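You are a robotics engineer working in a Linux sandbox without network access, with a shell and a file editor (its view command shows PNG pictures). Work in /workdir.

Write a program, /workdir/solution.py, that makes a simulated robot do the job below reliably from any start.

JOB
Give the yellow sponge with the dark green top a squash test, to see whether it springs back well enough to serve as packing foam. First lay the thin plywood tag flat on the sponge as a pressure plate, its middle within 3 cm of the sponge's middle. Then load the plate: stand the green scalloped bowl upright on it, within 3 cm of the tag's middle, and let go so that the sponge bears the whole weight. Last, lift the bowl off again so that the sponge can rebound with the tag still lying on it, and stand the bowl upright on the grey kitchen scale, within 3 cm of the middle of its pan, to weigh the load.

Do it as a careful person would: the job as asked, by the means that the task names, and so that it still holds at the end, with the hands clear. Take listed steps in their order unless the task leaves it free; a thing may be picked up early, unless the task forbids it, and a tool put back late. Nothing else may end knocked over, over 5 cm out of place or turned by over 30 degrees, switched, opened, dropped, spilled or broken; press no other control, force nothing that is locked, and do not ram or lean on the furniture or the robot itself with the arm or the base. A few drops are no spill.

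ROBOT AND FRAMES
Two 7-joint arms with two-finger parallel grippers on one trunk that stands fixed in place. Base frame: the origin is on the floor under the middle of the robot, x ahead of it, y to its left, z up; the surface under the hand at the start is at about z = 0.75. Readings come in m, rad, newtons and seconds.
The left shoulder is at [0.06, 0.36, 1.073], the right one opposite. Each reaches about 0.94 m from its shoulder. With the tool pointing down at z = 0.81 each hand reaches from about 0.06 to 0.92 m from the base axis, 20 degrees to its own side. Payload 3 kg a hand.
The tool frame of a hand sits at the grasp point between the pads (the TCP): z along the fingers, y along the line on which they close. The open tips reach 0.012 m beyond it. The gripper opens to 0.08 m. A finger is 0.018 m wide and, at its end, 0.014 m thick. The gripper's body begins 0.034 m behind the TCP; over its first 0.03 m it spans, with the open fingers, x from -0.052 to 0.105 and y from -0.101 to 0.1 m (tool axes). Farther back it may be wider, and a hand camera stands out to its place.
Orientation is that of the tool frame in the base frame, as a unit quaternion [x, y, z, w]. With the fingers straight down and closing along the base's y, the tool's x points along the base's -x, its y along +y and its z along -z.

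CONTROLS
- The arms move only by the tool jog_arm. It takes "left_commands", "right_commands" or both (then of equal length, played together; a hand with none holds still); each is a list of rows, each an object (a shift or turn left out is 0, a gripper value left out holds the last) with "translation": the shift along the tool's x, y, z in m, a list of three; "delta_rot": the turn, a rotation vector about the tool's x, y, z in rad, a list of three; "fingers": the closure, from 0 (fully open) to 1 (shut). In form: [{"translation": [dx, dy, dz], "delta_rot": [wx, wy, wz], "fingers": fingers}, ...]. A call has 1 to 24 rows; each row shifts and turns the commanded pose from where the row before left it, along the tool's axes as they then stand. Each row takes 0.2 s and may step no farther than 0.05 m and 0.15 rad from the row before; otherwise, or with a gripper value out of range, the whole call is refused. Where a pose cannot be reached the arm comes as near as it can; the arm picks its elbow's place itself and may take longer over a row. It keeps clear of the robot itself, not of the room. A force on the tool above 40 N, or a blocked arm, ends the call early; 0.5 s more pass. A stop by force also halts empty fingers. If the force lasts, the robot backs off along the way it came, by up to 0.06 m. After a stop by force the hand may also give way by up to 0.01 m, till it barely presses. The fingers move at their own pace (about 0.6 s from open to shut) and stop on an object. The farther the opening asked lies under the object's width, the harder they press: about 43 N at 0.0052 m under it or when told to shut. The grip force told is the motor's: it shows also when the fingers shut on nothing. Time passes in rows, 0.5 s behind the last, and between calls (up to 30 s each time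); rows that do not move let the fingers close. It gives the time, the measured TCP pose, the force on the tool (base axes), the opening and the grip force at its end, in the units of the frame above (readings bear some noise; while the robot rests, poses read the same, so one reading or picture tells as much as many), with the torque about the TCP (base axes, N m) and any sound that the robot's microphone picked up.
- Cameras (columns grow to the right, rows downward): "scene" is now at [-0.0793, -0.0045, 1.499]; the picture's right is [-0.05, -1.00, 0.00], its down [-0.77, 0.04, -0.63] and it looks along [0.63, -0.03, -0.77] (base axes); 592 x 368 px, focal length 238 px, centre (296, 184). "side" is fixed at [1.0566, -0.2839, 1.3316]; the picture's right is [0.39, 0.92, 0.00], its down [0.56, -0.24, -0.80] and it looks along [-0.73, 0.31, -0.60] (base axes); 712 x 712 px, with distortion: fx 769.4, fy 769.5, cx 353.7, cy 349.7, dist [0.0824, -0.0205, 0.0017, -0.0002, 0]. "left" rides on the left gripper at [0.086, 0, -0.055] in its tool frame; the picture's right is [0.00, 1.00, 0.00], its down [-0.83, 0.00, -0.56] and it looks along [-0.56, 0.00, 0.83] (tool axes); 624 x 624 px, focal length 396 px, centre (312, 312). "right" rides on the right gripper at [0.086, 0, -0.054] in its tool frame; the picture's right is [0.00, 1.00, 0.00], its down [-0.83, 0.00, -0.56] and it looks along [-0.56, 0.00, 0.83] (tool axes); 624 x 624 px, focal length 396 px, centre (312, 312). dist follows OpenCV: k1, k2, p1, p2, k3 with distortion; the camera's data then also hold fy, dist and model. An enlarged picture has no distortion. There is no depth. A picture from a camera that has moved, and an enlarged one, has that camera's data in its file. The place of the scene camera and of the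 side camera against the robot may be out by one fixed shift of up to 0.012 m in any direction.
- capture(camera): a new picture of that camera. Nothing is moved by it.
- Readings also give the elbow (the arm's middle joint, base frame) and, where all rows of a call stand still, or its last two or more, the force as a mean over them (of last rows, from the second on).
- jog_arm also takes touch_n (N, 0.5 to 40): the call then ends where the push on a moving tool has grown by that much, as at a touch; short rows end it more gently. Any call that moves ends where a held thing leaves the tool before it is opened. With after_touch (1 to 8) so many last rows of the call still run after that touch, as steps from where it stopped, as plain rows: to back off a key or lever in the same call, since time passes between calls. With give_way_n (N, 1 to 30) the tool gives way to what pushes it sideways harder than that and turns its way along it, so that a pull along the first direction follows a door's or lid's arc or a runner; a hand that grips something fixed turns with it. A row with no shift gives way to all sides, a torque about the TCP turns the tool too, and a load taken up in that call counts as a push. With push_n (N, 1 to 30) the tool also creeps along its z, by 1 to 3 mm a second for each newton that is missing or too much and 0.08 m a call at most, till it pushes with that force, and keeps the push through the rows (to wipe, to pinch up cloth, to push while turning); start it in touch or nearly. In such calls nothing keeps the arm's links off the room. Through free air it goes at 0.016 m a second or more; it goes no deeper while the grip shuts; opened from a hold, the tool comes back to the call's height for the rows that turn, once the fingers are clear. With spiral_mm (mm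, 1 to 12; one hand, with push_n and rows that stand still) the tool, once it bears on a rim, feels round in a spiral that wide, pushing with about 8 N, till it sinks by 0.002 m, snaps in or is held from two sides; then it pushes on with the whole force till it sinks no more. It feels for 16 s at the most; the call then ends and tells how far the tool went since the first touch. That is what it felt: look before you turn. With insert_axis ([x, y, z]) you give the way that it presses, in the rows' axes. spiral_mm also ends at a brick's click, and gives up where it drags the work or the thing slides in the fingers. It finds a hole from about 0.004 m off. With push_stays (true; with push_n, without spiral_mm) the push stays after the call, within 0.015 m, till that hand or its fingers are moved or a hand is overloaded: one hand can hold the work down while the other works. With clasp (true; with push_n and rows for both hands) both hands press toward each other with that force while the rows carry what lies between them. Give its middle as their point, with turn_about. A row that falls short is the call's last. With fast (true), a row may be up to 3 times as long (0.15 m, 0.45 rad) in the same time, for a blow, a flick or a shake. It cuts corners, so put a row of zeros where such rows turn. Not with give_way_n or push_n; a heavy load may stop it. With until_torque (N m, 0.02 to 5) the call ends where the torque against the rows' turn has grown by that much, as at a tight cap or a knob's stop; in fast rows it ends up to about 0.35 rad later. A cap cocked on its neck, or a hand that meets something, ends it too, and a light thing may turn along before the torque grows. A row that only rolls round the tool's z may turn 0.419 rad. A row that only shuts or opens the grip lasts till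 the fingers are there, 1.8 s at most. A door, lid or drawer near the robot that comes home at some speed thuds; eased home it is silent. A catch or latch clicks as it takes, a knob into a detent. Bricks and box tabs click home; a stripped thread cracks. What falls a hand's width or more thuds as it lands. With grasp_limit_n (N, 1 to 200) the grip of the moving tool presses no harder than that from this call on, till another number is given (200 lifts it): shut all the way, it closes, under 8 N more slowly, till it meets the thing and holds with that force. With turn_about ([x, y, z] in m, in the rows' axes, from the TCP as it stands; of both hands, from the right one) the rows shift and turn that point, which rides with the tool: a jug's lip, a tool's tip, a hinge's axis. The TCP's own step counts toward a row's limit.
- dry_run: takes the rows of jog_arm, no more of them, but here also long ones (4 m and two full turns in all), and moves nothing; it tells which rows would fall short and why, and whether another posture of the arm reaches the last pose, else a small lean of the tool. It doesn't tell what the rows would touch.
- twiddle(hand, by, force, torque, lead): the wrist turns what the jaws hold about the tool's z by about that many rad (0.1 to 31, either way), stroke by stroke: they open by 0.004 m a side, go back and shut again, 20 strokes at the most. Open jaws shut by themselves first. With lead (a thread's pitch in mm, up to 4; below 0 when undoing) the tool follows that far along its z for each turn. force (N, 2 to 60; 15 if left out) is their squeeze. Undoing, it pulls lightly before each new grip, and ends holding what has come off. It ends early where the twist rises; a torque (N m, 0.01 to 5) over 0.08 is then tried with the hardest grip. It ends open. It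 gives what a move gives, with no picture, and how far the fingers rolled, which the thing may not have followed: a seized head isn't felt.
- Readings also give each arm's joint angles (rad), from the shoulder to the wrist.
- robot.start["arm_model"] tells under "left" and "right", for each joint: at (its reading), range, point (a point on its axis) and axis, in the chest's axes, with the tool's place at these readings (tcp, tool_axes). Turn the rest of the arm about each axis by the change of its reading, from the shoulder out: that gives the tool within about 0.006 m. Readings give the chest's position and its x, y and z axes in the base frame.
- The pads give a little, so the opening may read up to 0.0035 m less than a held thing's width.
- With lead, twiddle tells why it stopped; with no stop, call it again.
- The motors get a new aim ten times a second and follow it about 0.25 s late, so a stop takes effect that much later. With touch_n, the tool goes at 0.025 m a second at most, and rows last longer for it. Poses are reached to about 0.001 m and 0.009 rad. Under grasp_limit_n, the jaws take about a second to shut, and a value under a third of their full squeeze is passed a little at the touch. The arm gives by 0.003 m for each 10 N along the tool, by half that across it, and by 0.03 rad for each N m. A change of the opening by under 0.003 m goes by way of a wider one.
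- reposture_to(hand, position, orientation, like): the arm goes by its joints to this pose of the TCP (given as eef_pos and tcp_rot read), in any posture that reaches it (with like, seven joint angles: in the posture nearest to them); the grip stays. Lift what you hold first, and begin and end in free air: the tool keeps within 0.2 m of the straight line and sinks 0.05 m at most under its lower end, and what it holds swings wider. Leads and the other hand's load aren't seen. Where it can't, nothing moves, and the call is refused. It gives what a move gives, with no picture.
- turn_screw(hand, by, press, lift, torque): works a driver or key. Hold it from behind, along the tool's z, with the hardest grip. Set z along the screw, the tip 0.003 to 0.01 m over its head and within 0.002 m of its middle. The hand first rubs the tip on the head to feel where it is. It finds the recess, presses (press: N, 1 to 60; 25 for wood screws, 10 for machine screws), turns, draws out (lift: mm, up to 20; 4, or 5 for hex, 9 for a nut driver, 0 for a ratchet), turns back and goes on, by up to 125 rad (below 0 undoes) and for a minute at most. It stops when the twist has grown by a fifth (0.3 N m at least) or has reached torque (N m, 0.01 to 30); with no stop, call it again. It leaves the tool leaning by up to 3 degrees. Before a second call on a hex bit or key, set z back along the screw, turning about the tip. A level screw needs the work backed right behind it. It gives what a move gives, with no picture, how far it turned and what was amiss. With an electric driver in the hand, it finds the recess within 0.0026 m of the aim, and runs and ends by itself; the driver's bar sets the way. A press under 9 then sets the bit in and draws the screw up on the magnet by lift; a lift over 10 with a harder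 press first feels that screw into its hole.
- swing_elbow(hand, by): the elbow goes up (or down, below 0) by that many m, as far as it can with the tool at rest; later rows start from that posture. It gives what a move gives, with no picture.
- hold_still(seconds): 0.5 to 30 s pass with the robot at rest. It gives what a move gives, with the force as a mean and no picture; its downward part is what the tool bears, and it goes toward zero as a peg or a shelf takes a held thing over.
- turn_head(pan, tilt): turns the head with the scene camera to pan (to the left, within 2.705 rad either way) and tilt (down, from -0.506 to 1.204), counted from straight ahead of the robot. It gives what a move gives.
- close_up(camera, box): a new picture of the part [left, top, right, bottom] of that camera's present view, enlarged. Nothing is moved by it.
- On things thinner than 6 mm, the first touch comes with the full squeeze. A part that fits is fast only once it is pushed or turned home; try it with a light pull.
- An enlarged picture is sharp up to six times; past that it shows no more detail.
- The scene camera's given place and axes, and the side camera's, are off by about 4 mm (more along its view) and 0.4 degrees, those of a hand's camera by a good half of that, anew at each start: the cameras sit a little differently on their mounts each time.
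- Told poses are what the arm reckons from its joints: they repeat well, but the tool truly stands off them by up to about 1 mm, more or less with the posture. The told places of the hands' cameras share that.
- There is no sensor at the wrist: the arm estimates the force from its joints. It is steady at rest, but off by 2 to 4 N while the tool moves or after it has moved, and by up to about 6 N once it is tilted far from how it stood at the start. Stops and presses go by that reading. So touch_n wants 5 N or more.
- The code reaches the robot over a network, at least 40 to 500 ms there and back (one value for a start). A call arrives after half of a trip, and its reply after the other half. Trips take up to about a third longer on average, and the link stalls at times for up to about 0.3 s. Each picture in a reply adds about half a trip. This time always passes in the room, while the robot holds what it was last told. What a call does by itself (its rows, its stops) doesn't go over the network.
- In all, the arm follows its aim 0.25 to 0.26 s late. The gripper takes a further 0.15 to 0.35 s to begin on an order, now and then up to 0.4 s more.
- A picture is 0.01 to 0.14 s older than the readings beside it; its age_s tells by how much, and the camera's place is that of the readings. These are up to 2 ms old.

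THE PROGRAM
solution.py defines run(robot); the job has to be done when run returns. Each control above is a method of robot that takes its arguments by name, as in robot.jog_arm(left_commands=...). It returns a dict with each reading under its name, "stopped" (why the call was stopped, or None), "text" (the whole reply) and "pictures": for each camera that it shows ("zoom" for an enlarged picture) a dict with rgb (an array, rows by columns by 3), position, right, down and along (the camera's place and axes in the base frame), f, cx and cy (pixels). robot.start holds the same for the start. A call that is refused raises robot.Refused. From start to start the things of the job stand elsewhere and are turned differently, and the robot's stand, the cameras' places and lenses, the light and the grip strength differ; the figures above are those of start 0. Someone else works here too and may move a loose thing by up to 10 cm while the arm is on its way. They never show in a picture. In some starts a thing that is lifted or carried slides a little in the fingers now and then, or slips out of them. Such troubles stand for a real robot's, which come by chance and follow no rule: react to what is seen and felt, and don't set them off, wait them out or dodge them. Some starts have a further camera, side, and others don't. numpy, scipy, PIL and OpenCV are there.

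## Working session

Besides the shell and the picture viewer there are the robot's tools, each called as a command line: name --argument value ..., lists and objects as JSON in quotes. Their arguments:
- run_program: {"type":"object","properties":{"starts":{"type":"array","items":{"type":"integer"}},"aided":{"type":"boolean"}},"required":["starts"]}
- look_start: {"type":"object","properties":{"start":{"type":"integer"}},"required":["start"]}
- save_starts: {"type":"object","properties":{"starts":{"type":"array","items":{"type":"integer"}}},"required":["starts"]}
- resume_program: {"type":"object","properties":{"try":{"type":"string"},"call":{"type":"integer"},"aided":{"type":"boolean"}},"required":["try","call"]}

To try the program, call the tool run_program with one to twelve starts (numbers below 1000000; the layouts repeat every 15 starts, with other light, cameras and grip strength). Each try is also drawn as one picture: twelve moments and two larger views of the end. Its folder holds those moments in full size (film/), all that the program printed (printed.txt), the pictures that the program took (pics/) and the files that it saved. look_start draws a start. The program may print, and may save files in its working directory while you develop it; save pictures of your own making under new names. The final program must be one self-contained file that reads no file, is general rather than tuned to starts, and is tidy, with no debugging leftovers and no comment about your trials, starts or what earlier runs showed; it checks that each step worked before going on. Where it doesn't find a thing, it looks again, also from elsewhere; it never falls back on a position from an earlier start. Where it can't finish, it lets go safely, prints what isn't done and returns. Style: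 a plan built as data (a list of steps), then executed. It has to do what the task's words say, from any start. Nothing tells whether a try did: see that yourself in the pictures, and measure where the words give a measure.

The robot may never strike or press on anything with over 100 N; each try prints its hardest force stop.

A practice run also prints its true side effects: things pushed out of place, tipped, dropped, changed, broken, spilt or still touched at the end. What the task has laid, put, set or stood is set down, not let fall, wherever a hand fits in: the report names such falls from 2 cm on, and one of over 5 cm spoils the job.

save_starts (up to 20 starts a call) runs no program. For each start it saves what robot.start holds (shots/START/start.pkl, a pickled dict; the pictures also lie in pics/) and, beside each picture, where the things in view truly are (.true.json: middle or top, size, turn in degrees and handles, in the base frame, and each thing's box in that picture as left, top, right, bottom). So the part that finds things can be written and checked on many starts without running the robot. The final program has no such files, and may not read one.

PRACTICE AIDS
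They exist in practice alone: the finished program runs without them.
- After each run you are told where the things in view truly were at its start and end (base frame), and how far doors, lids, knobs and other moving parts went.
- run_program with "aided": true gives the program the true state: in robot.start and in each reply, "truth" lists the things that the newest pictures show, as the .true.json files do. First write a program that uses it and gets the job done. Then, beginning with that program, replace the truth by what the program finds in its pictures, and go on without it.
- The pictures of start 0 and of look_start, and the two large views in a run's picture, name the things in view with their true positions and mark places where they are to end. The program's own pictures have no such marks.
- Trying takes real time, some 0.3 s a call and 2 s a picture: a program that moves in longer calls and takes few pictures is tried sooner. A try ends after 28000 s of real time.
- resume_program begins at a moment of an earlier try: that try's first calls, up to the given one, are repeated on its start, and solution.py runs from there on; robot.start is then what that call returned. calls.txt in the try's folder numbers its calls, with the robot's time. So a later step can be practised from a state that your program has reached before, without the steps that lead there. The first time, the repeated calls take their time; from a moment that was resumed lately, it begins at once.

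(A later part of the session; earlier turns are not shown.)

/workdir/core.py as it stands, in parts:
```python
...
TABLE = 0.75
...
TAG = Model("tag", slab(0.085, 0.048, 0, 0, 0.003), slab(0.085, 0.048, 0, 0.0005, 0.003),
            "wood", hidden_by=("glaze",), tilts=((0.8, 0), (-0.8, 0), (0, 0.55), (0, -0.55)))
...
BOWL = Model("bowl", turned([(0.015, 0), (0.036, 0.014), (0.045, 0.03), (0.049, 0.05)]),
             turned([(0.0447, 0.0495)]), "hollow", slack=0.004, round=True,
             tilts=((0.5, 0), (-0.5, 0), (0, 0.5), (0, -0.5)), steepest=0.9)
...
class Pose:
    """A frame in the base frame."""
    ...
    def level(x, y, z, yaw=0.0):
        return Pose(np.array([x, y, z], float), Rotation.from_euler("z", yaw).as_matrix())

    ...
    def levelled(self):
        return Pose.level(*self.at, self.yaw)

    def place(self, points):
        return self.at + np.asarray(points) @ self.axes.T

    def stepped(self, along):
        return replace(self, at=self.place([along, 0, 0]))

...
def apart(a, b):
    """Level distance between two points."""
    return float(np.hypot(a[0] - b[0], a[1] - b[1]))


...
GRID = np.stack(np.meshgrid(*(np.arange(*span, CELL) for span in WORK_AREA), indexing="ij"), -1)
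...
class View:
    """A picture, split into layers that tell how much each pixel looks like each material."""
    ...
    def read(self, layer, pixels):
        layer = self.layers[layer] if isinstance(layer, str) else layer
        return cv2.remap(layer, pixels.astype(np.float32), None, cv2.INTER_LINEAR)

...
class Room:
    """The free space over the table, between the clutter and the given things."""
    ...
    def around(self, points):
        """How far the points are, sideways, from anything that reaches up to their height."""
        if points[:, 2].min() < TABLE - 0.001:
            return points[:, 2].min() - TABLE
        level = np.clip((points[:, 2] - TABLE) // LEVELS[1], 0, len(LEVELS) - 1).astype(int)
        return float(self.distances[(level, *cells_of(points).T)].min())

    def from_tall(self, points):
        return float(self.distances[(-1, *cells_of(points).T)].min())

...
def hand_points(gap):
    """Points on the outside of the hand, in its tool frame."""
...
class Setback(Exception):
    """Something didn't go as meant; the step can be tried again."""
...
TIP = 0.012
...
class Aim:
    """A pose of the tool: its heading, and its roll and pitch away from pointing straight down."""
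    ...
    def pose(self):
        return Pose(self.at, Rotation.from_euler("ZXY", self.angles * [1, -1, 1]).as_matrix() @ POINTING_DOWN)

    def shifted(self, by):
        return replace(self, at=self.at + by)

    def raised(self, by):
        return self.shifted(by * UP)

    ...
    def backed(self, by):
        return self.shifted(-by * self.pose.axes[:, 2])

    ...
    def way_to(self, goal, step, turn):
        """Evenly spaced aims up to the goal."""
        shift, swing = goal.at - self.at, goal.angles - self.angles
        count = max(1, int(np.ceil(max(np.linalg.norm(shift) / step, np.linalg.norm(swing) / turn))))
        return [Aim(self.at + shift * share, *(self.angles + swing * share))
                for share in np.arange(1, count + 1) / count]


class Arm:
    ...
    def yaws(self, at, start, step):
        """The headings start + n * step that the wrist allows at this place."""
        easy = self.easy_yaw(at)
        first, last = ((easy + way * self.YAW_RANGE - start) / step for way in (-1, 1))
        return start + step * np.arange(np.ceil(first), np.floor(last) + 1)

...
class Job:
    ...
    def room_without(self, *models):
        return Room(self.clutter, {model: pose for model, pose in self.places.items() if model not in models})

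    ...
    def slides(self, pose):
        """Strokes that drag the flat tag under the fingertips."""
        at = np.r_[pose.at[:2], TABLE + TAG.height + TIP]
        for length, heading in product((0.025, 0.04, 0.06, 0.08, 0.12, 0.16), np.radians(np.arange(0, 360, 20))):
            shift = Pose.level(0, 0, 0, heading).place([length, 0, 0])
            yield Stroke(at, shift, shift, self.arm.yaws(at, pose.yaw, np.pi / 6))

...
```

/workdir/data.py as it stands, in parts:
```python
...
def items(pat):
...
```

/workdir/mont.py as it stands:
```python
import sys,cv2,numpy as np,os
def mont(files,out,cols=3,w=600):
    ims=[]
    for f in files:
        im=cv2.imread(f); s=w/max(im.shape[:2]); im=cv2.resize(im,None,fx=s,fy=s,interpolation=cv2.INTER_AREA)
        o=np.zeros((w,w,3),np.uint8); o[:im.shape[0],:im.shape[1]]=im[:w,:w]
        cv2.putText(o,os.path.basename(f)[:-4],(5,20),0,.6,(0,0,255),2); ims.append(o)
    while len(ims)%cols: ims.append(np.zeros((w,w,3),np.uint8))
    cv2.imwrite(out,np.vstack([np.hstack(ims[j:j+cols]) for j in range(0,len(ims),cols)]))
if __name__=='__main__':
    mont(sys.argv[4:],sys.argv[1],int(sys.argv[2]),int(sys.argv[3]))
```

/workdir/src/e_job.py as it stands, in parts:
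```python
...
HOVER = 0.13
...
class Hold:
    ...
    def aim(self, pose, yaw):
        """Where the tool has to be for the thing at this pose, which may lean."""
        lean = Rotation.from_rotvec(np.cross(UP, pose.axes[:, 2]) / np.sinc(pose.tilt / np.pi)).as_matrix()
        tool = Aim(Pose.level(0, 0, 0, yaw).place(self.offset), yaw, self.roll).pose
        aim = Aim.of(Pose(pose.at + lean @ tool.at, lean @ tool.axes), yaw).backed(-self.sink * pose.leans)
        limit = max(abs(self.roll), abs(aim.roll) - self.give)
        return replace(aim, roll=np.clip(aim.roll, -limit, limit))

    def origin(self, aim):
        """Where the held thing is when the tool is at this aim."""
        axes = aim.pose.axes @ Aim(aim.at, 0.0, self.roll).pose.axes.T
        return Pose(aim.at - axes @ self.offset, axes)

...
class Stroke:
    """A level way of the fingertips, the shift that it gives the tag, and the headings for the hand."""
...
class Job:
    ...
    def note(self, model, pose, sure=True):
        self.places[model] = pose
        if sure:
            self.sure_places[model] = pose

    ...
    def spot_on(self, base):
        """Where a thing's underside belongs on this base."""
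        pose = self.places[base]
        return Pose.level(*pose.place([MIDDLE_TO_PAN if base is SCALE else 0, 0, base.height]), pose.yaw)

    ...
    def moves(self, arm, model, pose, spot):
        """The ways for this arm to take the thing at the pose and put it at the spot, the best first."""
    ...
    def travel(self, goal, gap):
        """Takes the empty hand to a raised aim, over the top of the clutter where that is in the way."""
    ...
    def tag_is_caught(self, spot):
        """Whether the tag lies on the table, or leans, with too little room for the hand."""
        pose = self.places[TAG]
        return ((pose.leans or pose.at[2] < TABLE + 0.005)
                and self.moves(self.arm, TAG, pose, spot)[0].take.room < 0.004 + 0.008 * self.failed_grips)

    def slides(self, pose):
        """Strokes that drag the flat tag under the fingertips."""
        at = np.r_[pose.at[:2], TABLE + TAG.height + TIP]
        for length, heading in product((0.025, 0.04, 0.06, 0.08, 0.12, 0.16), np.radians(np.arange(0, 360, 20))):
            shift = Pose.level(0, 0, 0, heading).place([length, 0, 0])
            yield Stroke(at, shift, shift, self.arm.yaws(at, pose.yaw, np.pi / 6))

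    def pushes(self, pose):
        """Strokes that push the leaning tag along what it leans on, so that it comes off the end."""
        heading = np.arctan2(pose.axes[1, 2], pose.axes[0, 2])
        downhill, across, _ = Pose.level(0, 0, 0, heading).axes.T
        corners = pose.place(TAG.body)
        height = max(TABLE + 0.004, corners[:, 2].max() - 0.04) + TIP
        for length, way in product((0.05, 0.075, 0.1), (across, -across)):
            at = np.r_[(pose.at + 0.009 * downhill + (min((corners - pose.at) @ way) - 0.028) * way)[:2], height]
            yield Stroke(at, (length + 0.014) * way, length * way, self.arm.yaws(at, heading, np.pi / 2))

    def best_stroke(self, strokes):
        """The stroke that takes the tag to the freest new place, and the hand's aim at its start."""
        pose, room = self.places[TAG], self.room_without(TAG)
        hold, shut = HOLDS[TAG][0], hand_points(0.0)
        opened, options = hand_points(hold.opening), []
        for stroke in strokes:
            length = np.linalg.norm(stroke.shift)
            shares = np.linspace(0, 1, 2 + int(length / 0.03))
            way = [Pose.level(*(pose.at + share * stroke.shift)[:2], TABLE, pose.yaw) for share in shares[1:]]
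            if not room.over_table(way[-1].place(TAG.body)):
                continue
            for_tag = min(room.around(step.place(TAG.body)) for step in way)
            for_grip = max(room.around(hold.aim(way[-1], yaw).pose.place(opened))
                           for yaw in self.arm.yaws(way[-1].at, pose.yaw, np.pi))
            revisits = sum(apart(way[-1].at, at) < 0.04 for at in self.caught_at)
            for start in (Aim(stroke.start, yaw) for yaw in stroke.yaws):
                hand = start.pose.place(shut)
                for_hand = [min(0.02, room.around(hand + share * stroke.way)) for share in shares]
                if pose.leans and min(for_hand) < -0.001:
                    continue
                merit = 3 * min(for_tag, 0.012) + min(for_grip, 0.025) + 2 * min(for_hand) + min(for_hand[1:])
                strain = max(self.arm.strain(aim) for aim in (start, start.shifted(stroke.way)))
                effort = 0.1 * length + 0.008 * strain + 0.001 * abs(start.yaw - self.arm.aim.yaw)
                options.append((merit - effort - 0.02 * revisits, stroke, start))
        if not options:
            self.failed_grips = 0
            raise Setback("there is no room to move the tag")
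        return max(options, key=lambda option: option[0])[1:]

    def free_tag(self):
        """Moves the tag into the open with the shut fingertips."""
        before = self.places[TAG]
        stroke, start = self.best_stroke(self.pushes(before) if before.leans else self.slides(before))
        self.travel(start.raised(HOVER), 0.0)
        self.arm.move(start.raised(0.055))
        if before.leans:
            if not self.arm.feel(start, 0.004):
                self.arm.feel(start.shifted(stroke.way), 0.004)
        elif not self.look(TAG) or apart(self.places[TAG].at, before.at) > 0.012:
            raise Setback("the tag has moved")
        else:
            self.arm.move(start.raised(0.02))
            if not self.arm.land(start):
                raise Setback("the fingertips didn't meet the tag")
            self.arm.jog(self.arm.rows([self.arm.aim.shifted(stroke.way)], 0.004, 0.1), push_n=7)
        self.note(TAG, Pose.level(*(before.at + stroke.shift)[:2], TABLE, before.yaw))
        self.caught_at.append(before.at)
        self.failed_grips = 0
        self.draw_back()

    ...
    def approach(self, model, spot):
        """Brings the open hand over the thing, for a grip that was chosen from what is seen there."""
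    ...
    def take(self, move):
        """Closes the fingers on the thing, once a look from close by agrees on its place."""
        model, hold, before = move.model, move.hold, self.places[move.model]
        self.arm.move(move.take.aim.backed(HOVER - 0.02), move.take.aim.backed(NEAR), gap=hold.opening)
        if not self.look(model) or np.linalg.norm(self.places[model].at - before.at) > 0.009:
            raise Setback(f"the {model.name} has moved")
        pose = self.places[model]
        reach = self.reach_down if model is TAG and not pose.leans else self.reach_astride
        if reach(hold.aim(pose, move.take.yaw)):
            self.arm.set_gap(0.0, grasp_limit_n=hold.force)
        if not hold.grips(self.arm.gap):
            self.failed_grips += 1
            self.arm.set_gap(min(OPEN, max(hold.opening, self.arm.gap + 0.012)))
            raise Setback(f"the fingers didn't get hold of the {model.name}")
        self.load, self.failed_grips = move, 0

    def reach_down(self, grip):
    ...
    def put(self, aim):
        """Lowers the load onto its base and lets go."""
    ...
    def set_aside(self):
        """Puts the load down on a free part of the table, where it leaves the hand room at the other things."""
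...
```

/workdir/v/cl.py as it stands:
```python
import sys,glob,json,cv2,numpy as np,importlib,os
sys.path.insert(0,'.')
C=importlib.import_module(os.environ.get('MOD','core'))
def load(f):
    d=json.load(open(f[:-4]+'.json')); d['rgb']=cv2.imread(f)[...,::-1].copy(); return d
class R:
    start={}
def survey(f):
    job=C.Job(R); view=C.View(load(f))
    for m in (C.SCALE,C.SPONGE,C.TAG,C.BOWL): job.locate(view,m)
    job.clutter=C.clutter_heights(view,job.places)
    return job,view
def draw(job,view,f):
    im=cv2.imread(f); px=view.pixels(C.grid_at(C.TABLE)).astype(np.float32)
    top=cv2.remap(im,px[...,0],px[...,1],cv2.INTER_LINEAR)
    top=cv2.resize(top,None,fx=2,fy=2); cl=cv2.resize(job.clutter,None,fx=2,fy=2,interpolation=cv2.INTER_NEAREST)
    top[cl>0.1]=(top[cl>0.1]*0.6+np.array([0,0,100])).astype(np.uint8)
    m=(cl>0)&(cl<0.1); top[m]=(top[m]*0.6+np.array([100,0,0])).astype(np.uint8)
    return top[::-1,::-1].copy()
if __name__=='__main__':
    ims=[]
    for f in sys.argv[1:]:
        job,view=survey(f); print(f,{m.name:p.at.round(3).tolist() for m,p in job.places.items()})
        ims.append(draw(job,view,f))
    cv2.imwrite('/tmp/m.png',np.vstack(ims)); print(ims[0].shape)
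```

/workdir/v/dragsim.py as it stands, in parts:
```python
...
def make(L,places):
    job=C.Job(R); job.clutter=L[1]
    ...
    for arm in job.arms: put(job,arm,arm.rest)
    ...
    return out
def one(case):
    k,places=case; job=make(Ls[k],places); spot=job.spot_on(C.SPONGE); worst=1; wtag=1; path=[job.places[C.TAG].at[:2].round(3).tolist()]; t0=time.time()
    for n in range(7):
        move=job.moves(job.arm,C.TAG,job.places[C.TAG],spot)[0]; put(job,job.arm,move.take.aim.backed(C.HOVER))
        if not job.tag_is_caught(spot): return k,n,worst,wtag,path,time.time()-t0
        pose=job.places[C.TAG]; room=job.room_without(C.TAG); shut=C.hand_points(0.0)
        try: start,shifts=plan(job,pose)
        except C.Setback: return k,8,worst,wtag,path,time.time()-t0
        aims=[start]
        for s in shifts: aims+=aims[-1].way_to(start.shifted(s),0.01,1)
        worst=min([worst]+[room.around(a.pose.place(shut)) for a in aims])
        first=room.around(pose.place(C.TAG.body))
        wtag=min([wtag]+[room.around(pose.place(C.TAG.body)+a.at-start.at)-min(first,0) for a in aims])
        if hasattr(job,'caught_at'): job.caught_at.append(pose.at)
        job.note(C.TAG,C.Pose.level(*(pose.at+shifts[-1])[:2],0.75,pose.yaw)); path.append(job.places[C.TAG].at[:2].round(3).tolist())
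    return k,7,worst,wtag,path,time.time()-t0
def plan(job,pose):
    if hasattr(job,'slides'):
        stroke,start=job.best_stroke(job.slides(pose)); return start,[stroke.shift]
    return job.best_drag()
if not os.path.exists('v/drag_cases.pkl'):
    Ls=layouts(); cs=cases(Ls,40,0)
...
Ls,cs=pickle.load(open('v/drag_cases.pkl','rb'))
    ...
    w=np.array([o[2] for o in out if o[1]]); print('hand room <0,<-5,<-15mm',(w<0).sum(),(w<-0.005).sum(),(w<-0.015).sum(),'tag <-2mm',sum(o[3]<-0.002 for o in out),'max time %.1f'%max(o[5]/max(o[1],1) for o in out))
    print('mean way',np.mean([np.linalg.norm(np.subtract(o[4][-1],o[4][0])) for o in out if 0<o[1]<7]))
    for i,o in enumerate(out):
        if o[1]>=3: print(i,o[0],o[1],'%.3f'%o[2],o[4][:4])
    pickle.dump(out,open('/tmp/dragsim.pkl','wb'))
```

```bash
cd /workdir; cat > v/dragshow.py <<'E'
import sys; sys.path.insert(0,'v')
from dragsim import *
ims=[]
for i in map(int,sys.argv[1:]):
    k,places=cs[i]; job=make(Ls[k],places); f=Ls[k][0]; im=cv2.resize(draw(job,C.View(load(f)),f),None,fx=1.5,fy=1.5)
    def px(p):
        c=(np.asarray(p)[...,:2]-C.GRID[0,0])/C.CELL; return np.stack([im.shape[1]-3*c[...,1],im.shape[0]-3*c[...,0]],-1).astype(np.int32)
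    for m,p in job.places.items(): cv2.polylines(im,[cv2.convexHull(px(p.place(m.body)))],True,(0,200,0),2)
    o=one(cs[i]); cv2.polylines(im,[px(o[4])],False,(255,0,0),2); ims.append(im)
cv2.imwrite('/tmp/m.png',np.hstack(ims))
E
python v/dragshow.py 202 600
```

```text
(no output)
```

View /tmp/m.png

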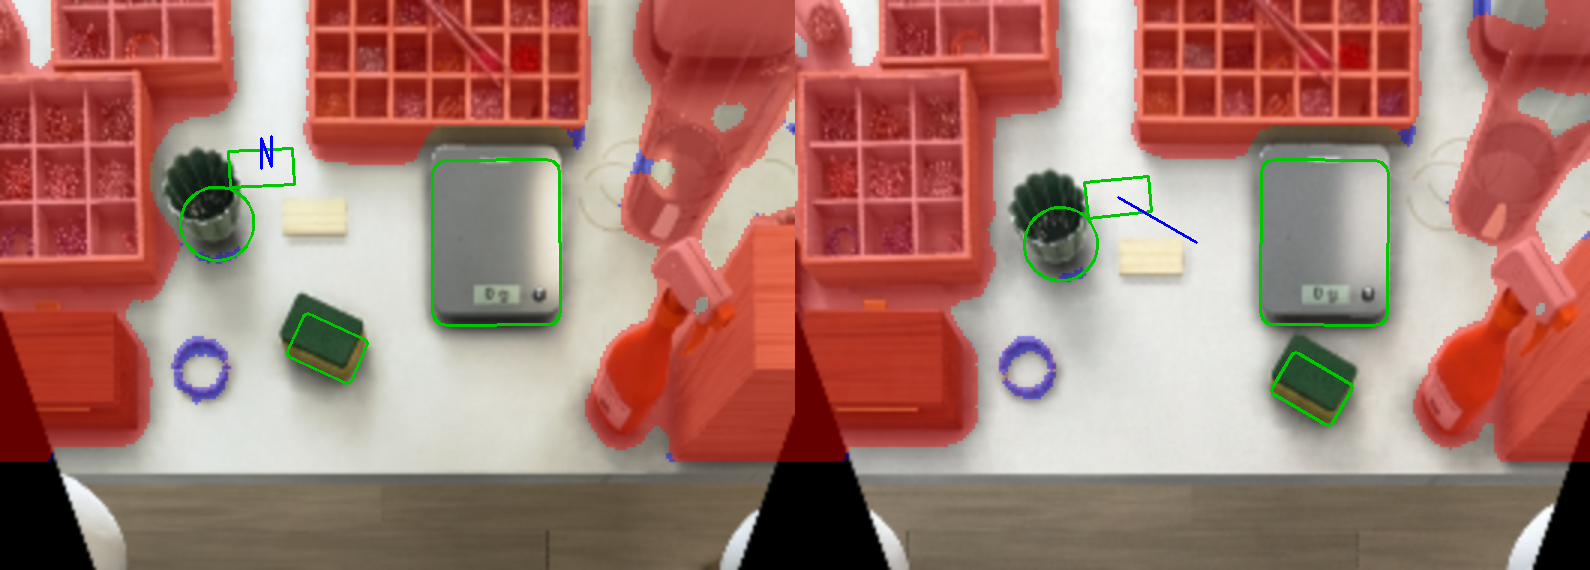

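```bash
cd /workdir; python - <<'E'
p='src/e_job.py'; s=open(p).read()
s=s.replace("                if pose.leans and min(for_hand) < -0.001:","                if min(for_hand) < (-0.001 if pose.leans else -0.04):")
s=s.replace("merit - effort - 0.02 * revisits","merit - effort - 0.03 * revisits")
open(p,'w').write(s)
p='v/dragsim.py'; s=open(p).read()
s=s.replace("for n in range(7):","for n in range(15):").replace("return k,8,","return k,16,").replace("return k,7,","return k,15,").replace("0<o[1]<7","0<o[1]<15")
open(p,'w').write(s)
E
./build.sh; time python v/dragsim.py | cut -c1-150 | head -50; python - <<'E'
import json,glob
seen={}
for f in glob.glob('/workdir/shots/*/pics/*.true.json')+glob.glob('/workdir/shots/*/*.true.json'):
    d=json.load(open(f)); items=d if isinstance(d,list) else d.get('things',d)
    for t in items:
        if 'foot_top_z' in t: seen[t['name']]=(t['centre'],t['size'],t['foot_top_z'])
for k,v in seen.items(): print(k,v)
E
```

```text
layouts 15 strokes [470 126   1   0   0   0   1   0   0   1   0   0   0   0   0   1   1]
hand room <0,<-5,<-15mm 36 36 18 tag <-2mm 2 max time 0.7
mean way 0.07168494116207527
65 1 16 1.000 [[0.567, 0.277]]
202 5 6 -0.028 [[0.696, 0.211], [0.736, 0.211], [0.755, 0.195], [0.736, 0.211]]
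206 5 9 -0.039 [[0.702, 0.202], [0.727, 0.202], [0.746, 0.218], [0.742, 0.243]]
210 5 15 -0.035 [[0.694, 0.204], [0.719, 0.204], [0.739, 0.22], [0.719, 0.204]]
plywood gift tag ([0.525, 0.193, 0.751], [0.085, 0.048, 0.003], [0.75, 0.753])
green scalloped bowl ([0.639, 0.225, 0.775], [0.096, 0.096, 0.05], [0.75, 0.8])
measuring jug ([0.6, -0.34, 0.822], [0.173, 0.12, 0.145], [0.75, 0.895])
gold heart bead ([0.755, 0.012, 0.756], [0.006, 0.006, 0.003], [0.754, 0.757])
glue remover spray ([0.32, -0.265, 0.862], [0.099, 0.052, 0.225], [0.75, 0.975])
heart print bead ([0.807, 0.064, 0.756], [0.007, 0.006, 0.004], [0.754, 0.758])
kitchen scale ([0.55, -0.1, 0.759], [0.17, 0.22, 0.018], [0.75, 0.768])
beaded wire bangle ([0.43, 0.24, 0.753], [0.076, 0.076, 0.01], [0.749, 0.758])
walnut jewellery box ([0.405, 0.41, 0.775], [0.17, 0.115, 0.05], [0.75, 0.8])
ash gem box ([0.611, 0.46, 0.769], [0.214, 0.24, 0.038], [0.75, 0.788])
findings chest ([0.385, -0.61, 0.837], [0.437, 0.15, 0.174], [0.75, 0.924])
jelly heart bead ([0.761, -0.093, 0.756], [0.007, 0.006, 0.004], [0.754, 0.758])
real	1m11.340s
user	2m17.844s
sys	0m2.888s
```

```bash
cd /workdir; python v/dragshow.py 65 210; python - <<'E'
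import sys; sys.path.insert(0,'v')
from dragsim import *
k,places=cs[65]; job=make(Ls[k],places); room=job.room_without(C.TAG); pose=job.places[C.TAG]
s=next(job.slides(pose))
for y in s.yaws:
    h=C.Aim(s.start,y).pose.place(C.hand_points(0.0)); print(round(y,2),round(room.around(h),3),round(room.from_tall(h),3))
E
```

```text
-3.35 -0.044 -0.044
-2.82 -0.042 -0.042
-2.3 -0.044 -0.044
-1.78 -0.048 -0.048
-1.25 -0.047 -0.047
-0.73 -0.044 -0.044
-0.21 -0.044 -0.044
0.32 -0.042 -0.042
0.84 -0.044 -0.033
1.36 -0.043 -0.01
```

View /tmp/m.png

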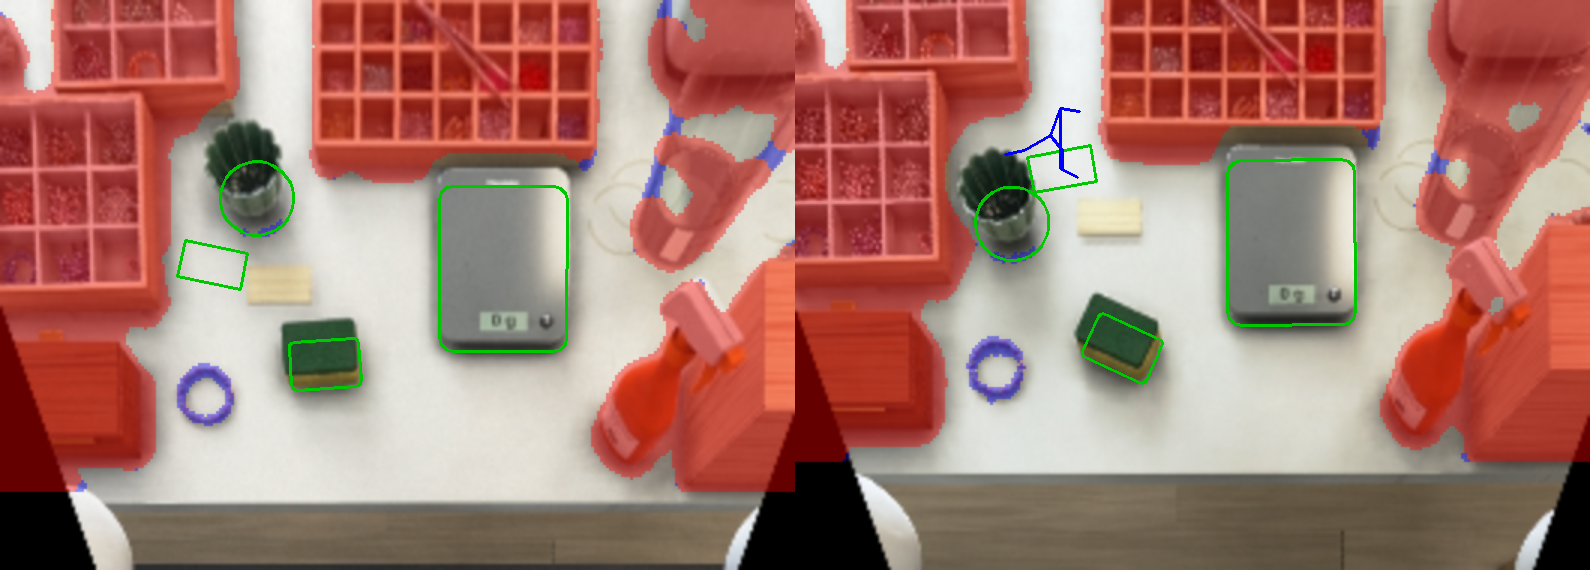

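```bash
cd /workdir; python - <<'E'
p='src/e_job.py'; s=open(p).read()
old=s[s.index("    def slides(self"):s.index("    def pushes(self")]
new='''    def slides(self, pose):
        """Strokes that drag the flat tag under the fingertips, which press on its middle or near an end."""
        for along, length, heading in product((0, -0.025, 0.025), (0.025, 0.04, 0.06, 0.08, 0.12, 0.16),
                                              np.radians(np.arange(0, 360, 20))):
            at = np.r_[pose.stepped(along).at[:2], TABLE + TAG.height + TIP]
            shift = Pose.level(0, 0, 0, heading).place([length, 0, 0])
            yield Stroke(at, shift, shift, self.arm.yaws(at, pose.yaw, np.pi / 6))

'''
s=s.replace(old,new)
s=s.replace("(-0.001 if pose.leans else -0.04)","(-0.001 if pose.leans else -0.045)")
s=s.replace("effort = 0.1 * length + 0.008","effort = 0.1 * (length + apart(stroke.start, pose.at)) + 0.008")
open(p,'w').write(s)
p='v/dragsim.py'; s=open(p).read()
s=s.replace("        first=room.around(","        only=C.Room(job.clutter*0,{C.BOWL:job.places[C.BOWL]}); wb=min([wb]+[only.around(a.pose.place(shut)) for a in aims])\n        first=room.around(")
s=s.replace("worst=1; wtag=1;","worst=1; wtag=1; wb=1;").replace("time.time()-t0","time.time()-t0,wb")
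s=s.replace("    print('mean way'","    print('bowl overlaps',[(i,o[1],round(o[6]*1000)) for i,o in enumerate(out) if o[6]<0]); print('others',[(i,o[1],round(o[2]*1000)) for i,o in enumerate(out) if o[2]<0 and o[6]>=0])\n    print('mean way'")
open(p,'w').write(s)
E
./build.sh; time python v/dragsim.py | cut -c1-600 | head -50; cat runs/044_start11225/printed.txt
```

```text
layouts 15 strokes [470 128   0   0   0   0   0   0   0   0   0   0   2   0   1]
hand room <0,<-5,<-15mm 21 21 9 tag <-2mm 4 max time 1.4
bowl overlaps [(62, 1, -6), (65, 1, -10), (76, 1, -10), (79, 1, -7), (201, 1, -13), (202, 12, -29), (204, 1, -13), (206, 14, -51), (210, 12, -33), (215, 1, -10), (216, 1, -11), (228, 1, -6), (503, 1, -10), (513, 1, -13), (600, 1, -17)]
others [(219, 1, -29), (324, 1, -6), (482, 1, -6), (504, 1, -17), (515, 1, -6), (589, 1, -11)]
mean way 0.07180246783356695
202 5 12 -0.040 [[0.696, 0.211], [0.72, 0.22], [0.739, 0.204], [0.714, 0.204]]
206 5 14 -0.051 [[0.702, 0.202], [0.727, 0.202], [0.746, 0.218], [0.742, 0.243]]
210 5 12 -0.044 [[0.694, 0.204], [0.719, 0.204], [0.732, 0.225], [0.719, 0.247]]
done: find the four things
setback: the tag wasn't where it had been
setback: the tag wasn't where it had been
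setback: the tag wasn't where it had been
setback: the tag slipped out of the fingers
done: lay the tag on the sponge
done: stand the bowl on the tag
done: let the sponge bear the bowl
done: stand the bowl on the scale
done: see that the tag still lies on the sponge
done: take the hands clear
real	1m59.938s
user	3m53.821s
sys	0m4.025s
```

```bash
cd /workdir; python - <<'E'
p='src/e_job.py'; s=open(p).read()
s=s.replace('''        """The stroke that takes the tag to the freest new place, and the hand's aim at its start."""''','''        """The stroke that takes the tag to the freest new place, and the hand's aim at its start; or None."""''')
old=s[s.index("        if not options:\n"):s.index("        self.travel(start.raised(HOVER), 0.0)\n        self.arm.move(start.raised(0.055))")]
new='''        return max(options, key=lambda option: option[0])[1:] if options else None

    def meets_bowl(self, stroke, start):
        room = Room(np.zeros_like(self.clutter), {BOWL: self.places[BOWL]})
        hand = start.pose.place(hand_points(0.0))
        return any(room.around(hand + share * stroke.way) < 0 for share in np.linspace(0, 1, 6))

    def free_tag(self):
        """Moves the tag into the open, or sets the bowl aside where that hems it in."""
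        tag, bowl = self.places[TAG], self.places[BOWL]
        best = self.best_stroke(self.pushes(tag) if tag.leans else self.slides(tag))
        self.caught_at.append(tag.at)
        if apart(bowl.at, tag.at) < 0.17 and (not best or len(self.caught_at) > 2 or self.meets_bowl(*best)):
            self.take(self.approach(BOWL, bowl.levelled()))
            self.set_aside()
        elif best:
            self.stroke_tag(*best)
        else:
            self.failed_grips = 0
            raise Setback("there is no room to move the tag")

    def stroke_tag(self, stroke, start):
        """Pushes or drags the tag with the shut fingertips."""
        before = self.places[TAG]
'''
s=s.replace(old,new)
s=s.replace('''        self.caught_at.append(before.at)
''','')
s=s.replace("        self.load, self.failed_grips = move, 0\n","        self.load, self.failed_grips, self.caught_at = move, 0, []\n")
open(p,'w').write(s)

p='v/dragsim.py'; s=open(p).read()
old=s[s.index("def one(case)"):s.index("if not os.path.exists")]
new='''def one(case):
    k,places=case; job=make(Ls[k],places); spot=job.spot_on(C.SPONGE); log=dict(worst=1,wtag=1,wb=1,bowl=[]); path=[job.places[C.TAG].at[:2].round(3).tolist()]; t0=time.time()
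    shut=C.hand_points(0.0)
    def stroke_tag(stroke,start):
        pose=job.places[C.TAG]; room=job.room_without(C.TAG); aims=[start]+start.way_to(start.shifted(stroke.way),0.01,1)
        log['worst']=min([log['worst']]+[room.around(a.pose.place(shut)) for a in aims])
        only=C.Room(job.clutter*0,{C.BOWL:job.places[C.BOWL]}); log['wb']=min([log['wb']]+[only.around(a.pose.place(shut)) for a in aims])
        first=room.around(pose.place(C.TAG.body))
        log['wtag']=min([log['wtag']]+[room.around(pose.place(C.TAG.body)+a.at-start.at)-min(first,0) for a in aims])
        job.note(C.TAG,C.Pose.level(*(pose.at+stroke.shift)[:2],0.75,pose.yaw)); path.append(job.places[C.TAG].at[:2].round(3).tolist())
    def take(move): job.load=move; job.caught_at=[]; put(job,job.arm,move.take.aim); log['bowl'].append(round(move.take.room,3))
    def put_down(aim): job.note(C.BOWL,job.load.hold.origin(aim)); job.load=None; log['bowl'].append(job.places[C.BOWL].at[:2].round(2).tolist())
    job.stroke_tag=stroke_tag; job.take=take; job.put=put_down; job.carry_to=lambda a:None
    job.approach=lambda model,spot: job.moves(job.arm,model,job.places[model],spot)[0]
    for n in range(16):
        move=job.moves(job.arm,C.TAG,job.places[C.TAG],spot)[0]; put(job,job.arm,move.take.aim.backed(C.HOVER))
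        if not job.tag_is_caught(spot): break
        try: job.free_tag()
        except C.Setback: n=16; break
    return k,n,log['worst'],log['wtag'],path,time.time()-t0,log['wb'],log['bowl']
'''
s=s.replace(old,new).replace("if o[1]>=3: print(i,o[0],o[1],'%.3f'%o[2],o[4][:4])","if o[1]>=2 or o[7]: print(i,o[0],o[1],'%.3f'%o[2],o[4][:4],o[7])")
open(p,'w').write(s)
E
./build.sh; time python v/dragsim.py | cut -c1-300 | head -50
```

```text
layouts 15 strokes [470 118  11   2   0   0   0   0   0]
hand room <0,<-5,<-15mm 7 7 2 tag <-2mm 1 max time 1.7
bowl overlaps []
others [(219, 1, -29), (324, 1, -6), (482, 1, -6), (504, 1, -17), (513, 2, -6), (515, 1, -6), (589, 1, -11)]
mean way 0.06369612964690416
62 1 2 0.002 [[0.55, 0.26], [0.543, 0.22]] [0.029, [0.57, 0.08]]
65 1 2 0.013 [[0.567, 0.277], [0.51, 0.256]] [0.029, [0.57, 0.08]]
76 1 2 0.021 [[0.568, 0.236], [0.528, 0.236]] [0.029, [0.57, 0.08]]
79 1 2 0.007 [[0.535, 0.276], [0.489, 0.237]] [0.029, [0.57, 0.08]]
201 5 3 0.018 [[0.645, 0.149], [0.615, 0.175]] [0.02, [0.59, 0.1], 0.039, [0.38, -0.04]]
202 5 2 0.002 [[0.696, 0.211], [0.671, 0.211]] [0.014, [0.59, 0.1]]
204 5 2 0.028 [[0.638, 0.181], [0.563, 0.153]] [0.014, [0.38, -0.02]]
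206 5 3 0.003 [[0.702, 0.202], [0.678, 0.21], [0.655, 0.202]] [0.014, [0.59, 0.1]]
210 5 2 0.006 [[0.694, 0.204], [0.654, 0.204]] [0.014, [0.59, 0.1]]
215 5 1 1.000 [[0.646, 0.174]] [0.014, [0.38, -0.02]]
216 5 2 0.032 [[0.614, 0.157], [0.583, 0.182]] [0.014, [0.38, -0.02]]
228 5 2 0.020 [[0.639, 0.172], [0.579, 0.172]] [0.014, [0.38, -0.02]]
503 12 2 0.007 [[0.658, 0.092], [0.648, 0.151]] [0.036, [0.47, 0.1]]
513 12 2 -0.006 [[0.673, 0.092], [0.627, 0.131]] [0.036, [0.47, 0.1]]
600 12 1 1.000 [[0.657, 0.129]] [0.036, [0.47, 0.1]]
real	1m53.059s
user	3m40.289s
sys	0m3.972s
```

```bash
cd /workdir; awk 'length>115' core.py | wc -l; python -m pyflakes core.py 2>/dev/null; cp core.py solution.py
```

```text
1
```

resume_program --try "051_start11652" --call 17

```text
start 11652: the program ran to its end; ended at 148 s after 84 calls; force stops 0; side effects: none; picture: runs/052_start11652/film.png
truly, at the start (base frame, m): plywood gift tag middle [0.577, 0.077, 0.751], turned 90.0 degrees; sponge middle [0.406, -0.134, 0.766]; green scalloped bowl middle [0.595, 0.199, 0.775], turned -105.0 degrees; kitchen scale pan top [0.618, -0.15, 0.768], turned -90.0 degrees; measuring jug middle [0.65, -0.39, 0.822], turned -70.0 degrees; pink bead strand middle [0.573, 0.332, 0.759]; beaded wire bangle middle [0.43, 0.24, 0.753], turned 90.0 degrees; glue remover spray trigger middle [0.344, -0.33, 0.93], turned to -0.0 degrees (shut 0.0, open 20.0); jewellery box lid middle [0.405, 0.41, 0.806], turned to -0.0 degrees (shut 0.0, open 100.0); kitchen scale tare button middle [0.514, -0.205, 0.769], slid to -0.0 (shut 0.0, open 0.002); kitchen scale middle [0.6, -0.15, 0.759], turned -90.0 degrees; glue remover spray middle [0.37, -0.315, 0.862], turned 30.0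 degrees; toggles drawer middle [0.389, -0.449, 0.884], slid to 0.0 (shut 0.0, open 0.11); ash gem box middle [0.661, 0.41, 0.769], turned 91.0 degrees; walnut jewellery box middle [0.405, 0.41, 0.775], turned 90.0 degrees; green bead strand middle [0.746, -0.182, 0.758]
truly, at the end (base frame, m): plywood gift tag middle [0.409, -0.13, 0.784], turned 151.0 degrees; sponge middle [0.406, -0.138, 0.766]; green scalloped bowl middle [0.622, -0.148, 0.793], turned -115.0 degrees; kitchen scale pan top [0.618, -0.15, 0.768], turned -90.0 degrees; glue remover spray trigger middle [0.344, -0.33, 0.93], turned to -0.0 degrees (shut 0.0, open 20.0); toggles drawer middle [0.389, -0.449, 0.884], slid to 0.0 (shut 0.0, open 0.11); steel hoops drawer middle [0.389, -0.556, 0.884], slid to 0.0 (shut 0.0, open 0.11); wood beads drawer middle [0.389, -0.449, 0.828], slid to 0.0 (shut 0.0, open 0.11); jewellery box lid middle [0.405, 0.41, 0.806], turned to -0.0 degrees (shut 0.0, open 100.0); brass wire drawer middle [0.389, -0.556, 0.828], slid to 0.0 (shut 0.0, open 0.11); glue remover spray middle [0.37, -0.315, 0.862], turned 30.0 degrees; star charms drawer middle [0.389, -0.664, 0.884], slid to 0.0 (shut 0.0, open 0.11); findings chest middle [0.385, -0.61, 0.837], turned 90.0 degrees; repairs drawer middle [0.389, -0.449, 0.772], slid to 0.0 (shut 0.0, open 0.11); measuring jug middle [0.65, -0.39, 0.822], turned -70.0 degrees; walnut jewellery box middle [0.405, 0.41, 0.775], turned 90.0 degrees
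truly, parts that move: glue remover spray trigger turns from 0 (shut) to 20 (open) degrees: -0 at the start, -0 to -0 on the way, -0 at the end; jewellery box lid turns from 0 (shut) to 100 (open) degrees: -0 at the start, -0 to -0 on the way, -0 at the end; kitchen scale tare button slides from 0 (shut) to 2 (open) mm: -0 at the start, -0 to -0 on the way, -0 at the end; toggles drawer slides from 0 (shut) to 110 (open) mm: 0 at the start, 0 to 0 on the way, 0 at the end; wood beads drawer slides from 0 (shut) to 110 (open) mm: 0 at the start, 0 to 0 on the way, 0 at the end; steel hoops drawer slides from 0 (shut) to 110 (open) mm: 0 at the start, 0 to 0 on the way, 0 at the end; brass wire drawer slides from 0 (shut) to 110 (open) mm: 0 at the start, 0 to 0 on the way, 0 at the end; repairs drawer slides from 0 (shut) to 110 (open) mm: 0 at the start, 0 to 0 on the way, 0 at the end
done: find the four things
done: lay the tag on the sponge
done: stand the bowl on the tag
done: let the sponge bear the bowl
done: stand the bowl on the scale
done: see that the tag still lies on the sponge
done: take the hands clear
```

resume_program --try "051_start11652" --call 89

```text
start 11652: the program ran to its end; ended at 311 s after 120 calls; force stops 0; side effects: none; picture: runs/053_start11652/film.png
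truly, at the start (base frame, m): plywood gift tag middle [0.577, 0.077, 0.751], turned 90.0 degrees; sponge middle [0.406, -0.134, 0.766]; green scalloped bowl middle [0.595, 0.199, 0.775], turned -105.0 degrees; kitchen scale pan top [0.618, -0.15, 0.768], turned -90.0 degrees; measuring jug middle [0.65, -0.39, 0.822], turned -70.0 degrees; pink bead strand middle [0.573, 0.332, 0.759]; beaded wire bangle middle [0.43, 0.24, 0.753], turned 90.0 degrees; glue remover spray trigger middle [0.344, -0.33, 0.93], turned to -0.0 degrees (shut 0.0, open 20.0); jewellery box lid middle [0.405, 0.41, 0.806], turned to -0.0 degrees (shut 0.0, open 100.0); kitchen scale tare button middle [0.514, -0.205, 0.769], slid to -0.0 (shut 0.0, open 0.002); kitchen scale middle [0.6, -0.15, 0.759], turned -90.0 degrees; glue remover spray middle [0.37, -0.315, 0.862], turned 30.0 degrees; toggles drawer middle [0.389, -0.449, 0.884], slid to 0.0 (shut 0.0, open 0.11); ash gem box middle [0.661, 0.41, 0.769], turned 91.0 degrees; walnut jewellery box middle [0.405, 0.41, 0.775], turned 90.0 degrees; green bead strand middle [0.746, -0.182, 0.758]
truly, at the end (base frame, m): plywood gift tag middle [0.41, -0.128, 0.784], turned 149.0 degrees; sponge middle [0.411, -0.132, 0.766]; green scalloped bowl middle [0.621, -0.148, 0.793], turned -90.0 degrees; kitchen scale pan top [0.618, -0.15, 0.768], turned -90.0 degrees; toggles drawer middle [0.389, -0.449, 0.884], slid to 0.0 (shut 0.0, open 0.11); glue remover spray trigger middle [0.344, -0.33, 0.93], turned to -0.0 degrees (shut 0.0, open 20.0); steel hoops drawer middle [0.389, -0.556, 0.884], slid to 0.0 (shut 0.0, open 0.11); wood beads drawer middle [0.389, -0.449, 0.828], slid to 0.0 (shut 0.0, open 0.11); brass wire drawer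 middle [0.389, -0.556, 0.828], slid to 0.0 (shut 0.0, open 0.11); jewellery box lid middle [0.405, 0.41, 0.806], turned to -0.0 degrees (shut 0.0, open 100.0); glue remover spray middle [0.37, -0.315, 0.862], turned 30.0 degrees; star charms drawer middle [0.389, -0.664, 0.884], slid to 0.0 (shut 0.0, open 0.11); findings chest middle [0.385, -0.61, 0.837], turned 90.0 degrees; repairs drawer middle [0.389, -0.449, 0.772], slid to 0.0 (shut 0.0, open 0.11); measuring jug middle [0.65, -0.39, 0.822], turned -70.0 degrees; walnut jewellery box middle [0.405, 0.41, 0.775], turned 90.0 degrees
truly, parts that move: glue remover spray trigger turns from 0 (shut) to 20 (open) degrees: -0 at the start, -0 to -0 on the way, -0 at the end; jewellery box lid turns from 0 (shut) to 100 (open) degrees: -0 at the start, -0 to -0 on the way, -0 at the end; kitchen scale tare button slides from 0 (shut) to 2 (open) mm: -0 at the start, -0 to -0 on the way, -0 at the end; toggles drawer slides from 0 (shut) to 110 (open) mm: 0 at the start, 0 to 0 on the way, 0 at the end; steel hoops drawer slides from 0 (shut) to 110 (open) mm: 0 at the start, 0 to 0 on the way, 0 at the end; wood beads drawer slides from 0 (shut) to 110 (open) mm: 0 at the start, 0 to 0 on the way, 0 at the end; brass wire drawer slides from 0 (shut) to 110 (open) mm: 0 at the start, 0 to 0 on the way, 0 at the end; star charms drawer slides from 0 (shut) to 110 (open) mm: 0 at the start, 0 to 0 on the way, 0 at the end
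done: find the four things
done: lay the tag on the sponge
setback: the bowl slipped out of the fingers
setback: stopped in row 2 (left hand): the held thing left the tool; the commanded pose is now the measured one
done: stand the bowl on the tag
done: let the sponge bear the bowl
done: stand the bowl on the scale
done: see that the tag still lies on the sponge
done: take the hands clear
```

run_program --starts '[12018]'

```text
start 12018: the program ran to its end; ended at 114 s after 65 calls; force stops 0; side effects: none; picture: runs/054_start12018/film.png
truly, at the start (base frame, m): plywood gift tag middle [0.406, 0.053, 0.751], turned 90.0 degrees; sponge middle [0.345, -0.185, 0.766]; green scalloped bowl middle [0.584, 0.102, 0.775], turned -45.0 degrees; kitchen scale pan top [0.618, -0.15, 0.768], turned -90.0 degrees; glue remover spray trigger middle [0.344, -0.33, 0.93], turned to -0.0 degrees (shut 0.0, open 20.0); kitchen scale tare button middle [0.514, -0.205, 0.769], slid to -0.0 (shut 0.0, open 0.002); glue remover spray middle [0.37, -0.315, 0.862], turned 30.0 degrees; kitchen scale middle [0.6, -0.15, 0.759], turned -90.0 degrees; measuring jug middle [0.65, -0.39, 0.822], turned -70.0 degrees; toggles drawer middle [0.389, -0.449, 0.884], slid to 0.0 (shut 0.0, open 0.11); pink bead strand middle [0.573, 0.332, 0.759]; rose pearl strand middle [0.814, 0.247, 0.759]; wood beads drawer middle [0.389, -0.449, 0.828], slid to 0.0 (shut 0.0, open 0.11); heart print bead middle [0.819, 0.071, 0.756], turned 100.0 degrees; ash gem box middle [0.661, 0.41, 0.769], turned 91.0 degrees; gold heart bead middle [0.755, 0.012, 0.756], turned -100.0 degrees
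truly, at the end (base frame, m): plywood gift tag middle [0.344, -0.185, 0.784], turned 78.0 degrees; sponge middle [0.345, -0.185, 0.766]; green scalloped bowl middle [0.624, -0.144, 0.793], turned -45.0 degrees; kitchen scale pan top [0.618, -0.15, 0.768], turned -90.0 degrees; toggles drawer middle [0.389, -0.449, 0.884], slid to 0.0 (shut 0.0, open 0.11); glue remover spray trigger middle [0.344, -0.33, 0.93], turned to -0.0 degrees (shut 0.0, open 20.0); steel hoops drawer middle [0.389, -0.556, 0.884], slid to 0.0 (shut 0.0, open 0.11); wood beads drawer middle [0.389, -0.449, 0.828], slid to 0.0 (shut 0.0, open 0.11); jewellery box lid middle [0.405, 0.41, 0.806], turned to -0.0 degrees (shut 0.0, open 100.0); brass wire drawer middle [0.389, -0.556, 0.828], slid to 0.0 (shut 0.0, open 0.11); glue remover spray middle [0.37, -0.315, 0.862], turned 30.0 degrees; star charms drawer middle [0.389, -0.664, 0.884], slid to 0.0 (shut 0.0, open 0.11); findings chest middle [0.385, -0.61, 0.837], turned 90.0 degrees; repairs drawer middle [0.389, -0.449, 0.772], slid to 0.0 (shut 0.0, open 0.11); walnut jewellery box middle [0.405, 0.41, 0.775], turned 90.0 degrees; measuring jug middle [0.65, -0.39, 0.822], turned -70.0 degrees
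truly, parts that move: glue remover spray trigger turns from 0 (shut) to 20 (open) degrees: -0 at the start, -0 to -0 on the way, -0 at the end; kitchen scale tare button slides from 0 (shut) to 2 (open) mm: -0 at the start, -0 to -0 on the way, -0 at the end; toggles drawer slides from 0 (shut) to 110 (open) mm: 0 at the start, 0 to 0 on the way, 0 at the end; wood beads drawer slides from 0 (shut) to 110 (open) mm: 0 at the start, 0 to 0 on the way, 0 at the end; jewellery box lid turns from 0 (shut) to 100 (open) degrees: -0 at the start, -0 to -0 on the way, -0 at the end; repairs drawer slides from 0 (shut) to 110 (open) mm: 0 at the start, 0 to 0 on the way, 0 at the end; steel hoops drawer slides from 0 (shut) to 110 (open) mm: 0 at the start, 0 to 0 on the way, 0 at the end; brass wire drawer slides from 0 (shut) to 110 (open) mm: 0 at the start, 0 to 0 on the way, 0 at the end
done: find the four things
done: lay the tag on the sponge
done: stand the bowl on the tag
done: let the sponge bear the bowl
done: stand the bowl on the scale
done: see that the tag still lies on the sponge
done: take the hands clear
```

```bash
cd /workdir; awk 'length>115 {print FILENAME": "FNR": "$0}' src/*.py; cd runs/052_start11652/pics; python ../../../mont.py /tmp/m.png 6 260 $(ls *_zoom.png *_left.png | grep -v ^000 | sort -n | tail -18)
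```

```text
src/e_job.py: 333:                 effort = 0.1 * (length + apart(stroke.start, pose.at)) + 0.008 * strain + 0.001 * abs(start.yaw - self.arm.aim.yaw)
```

View /tmp/m.png

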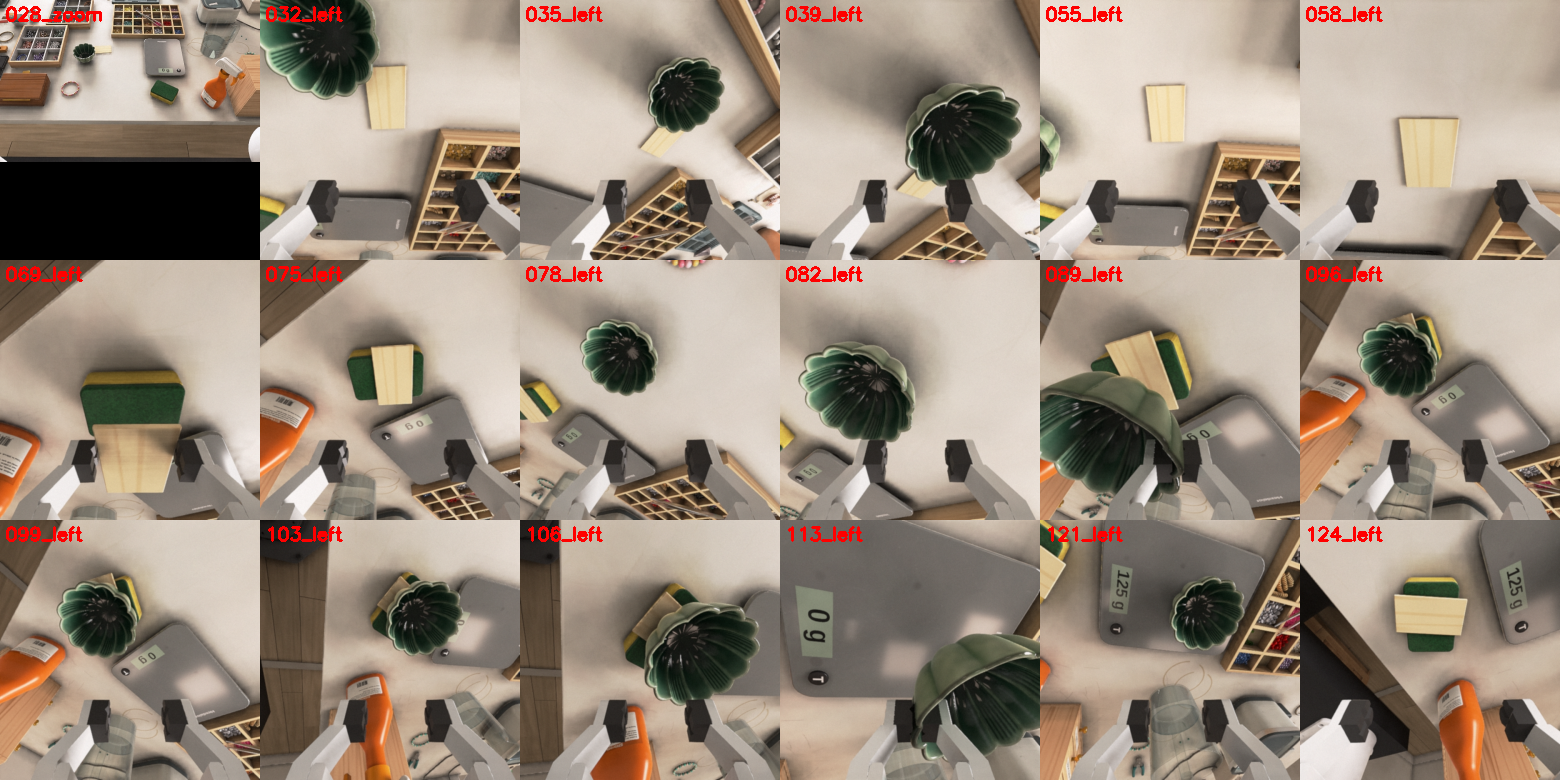

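```bash
cd /workdir; python - <<'E'
p='src/e_job.py'; s=open(p).read()
s=s.replace('''                effort = 0.1 * (length + apart(stroke.start, pose.at)) + 0.008 * strain + 0.001 * abs(start.yaw - self.arm.aim.yaw)
''','''                effort = (0.1 * (length + apart(stroke.start, pose.at)) + 0.008 * strain
                          + 0.001 * abs(start.yaw - self.arm.aim.yaw))
''')
open(p,'w').write(s)
E
./build.sh; awk 'length>115' core.py | wc -l; python -c "import core"; cp core.py solution.py; cp core.py solution_v8.py.txt; cp -r src src_v8
```

```text
0
```

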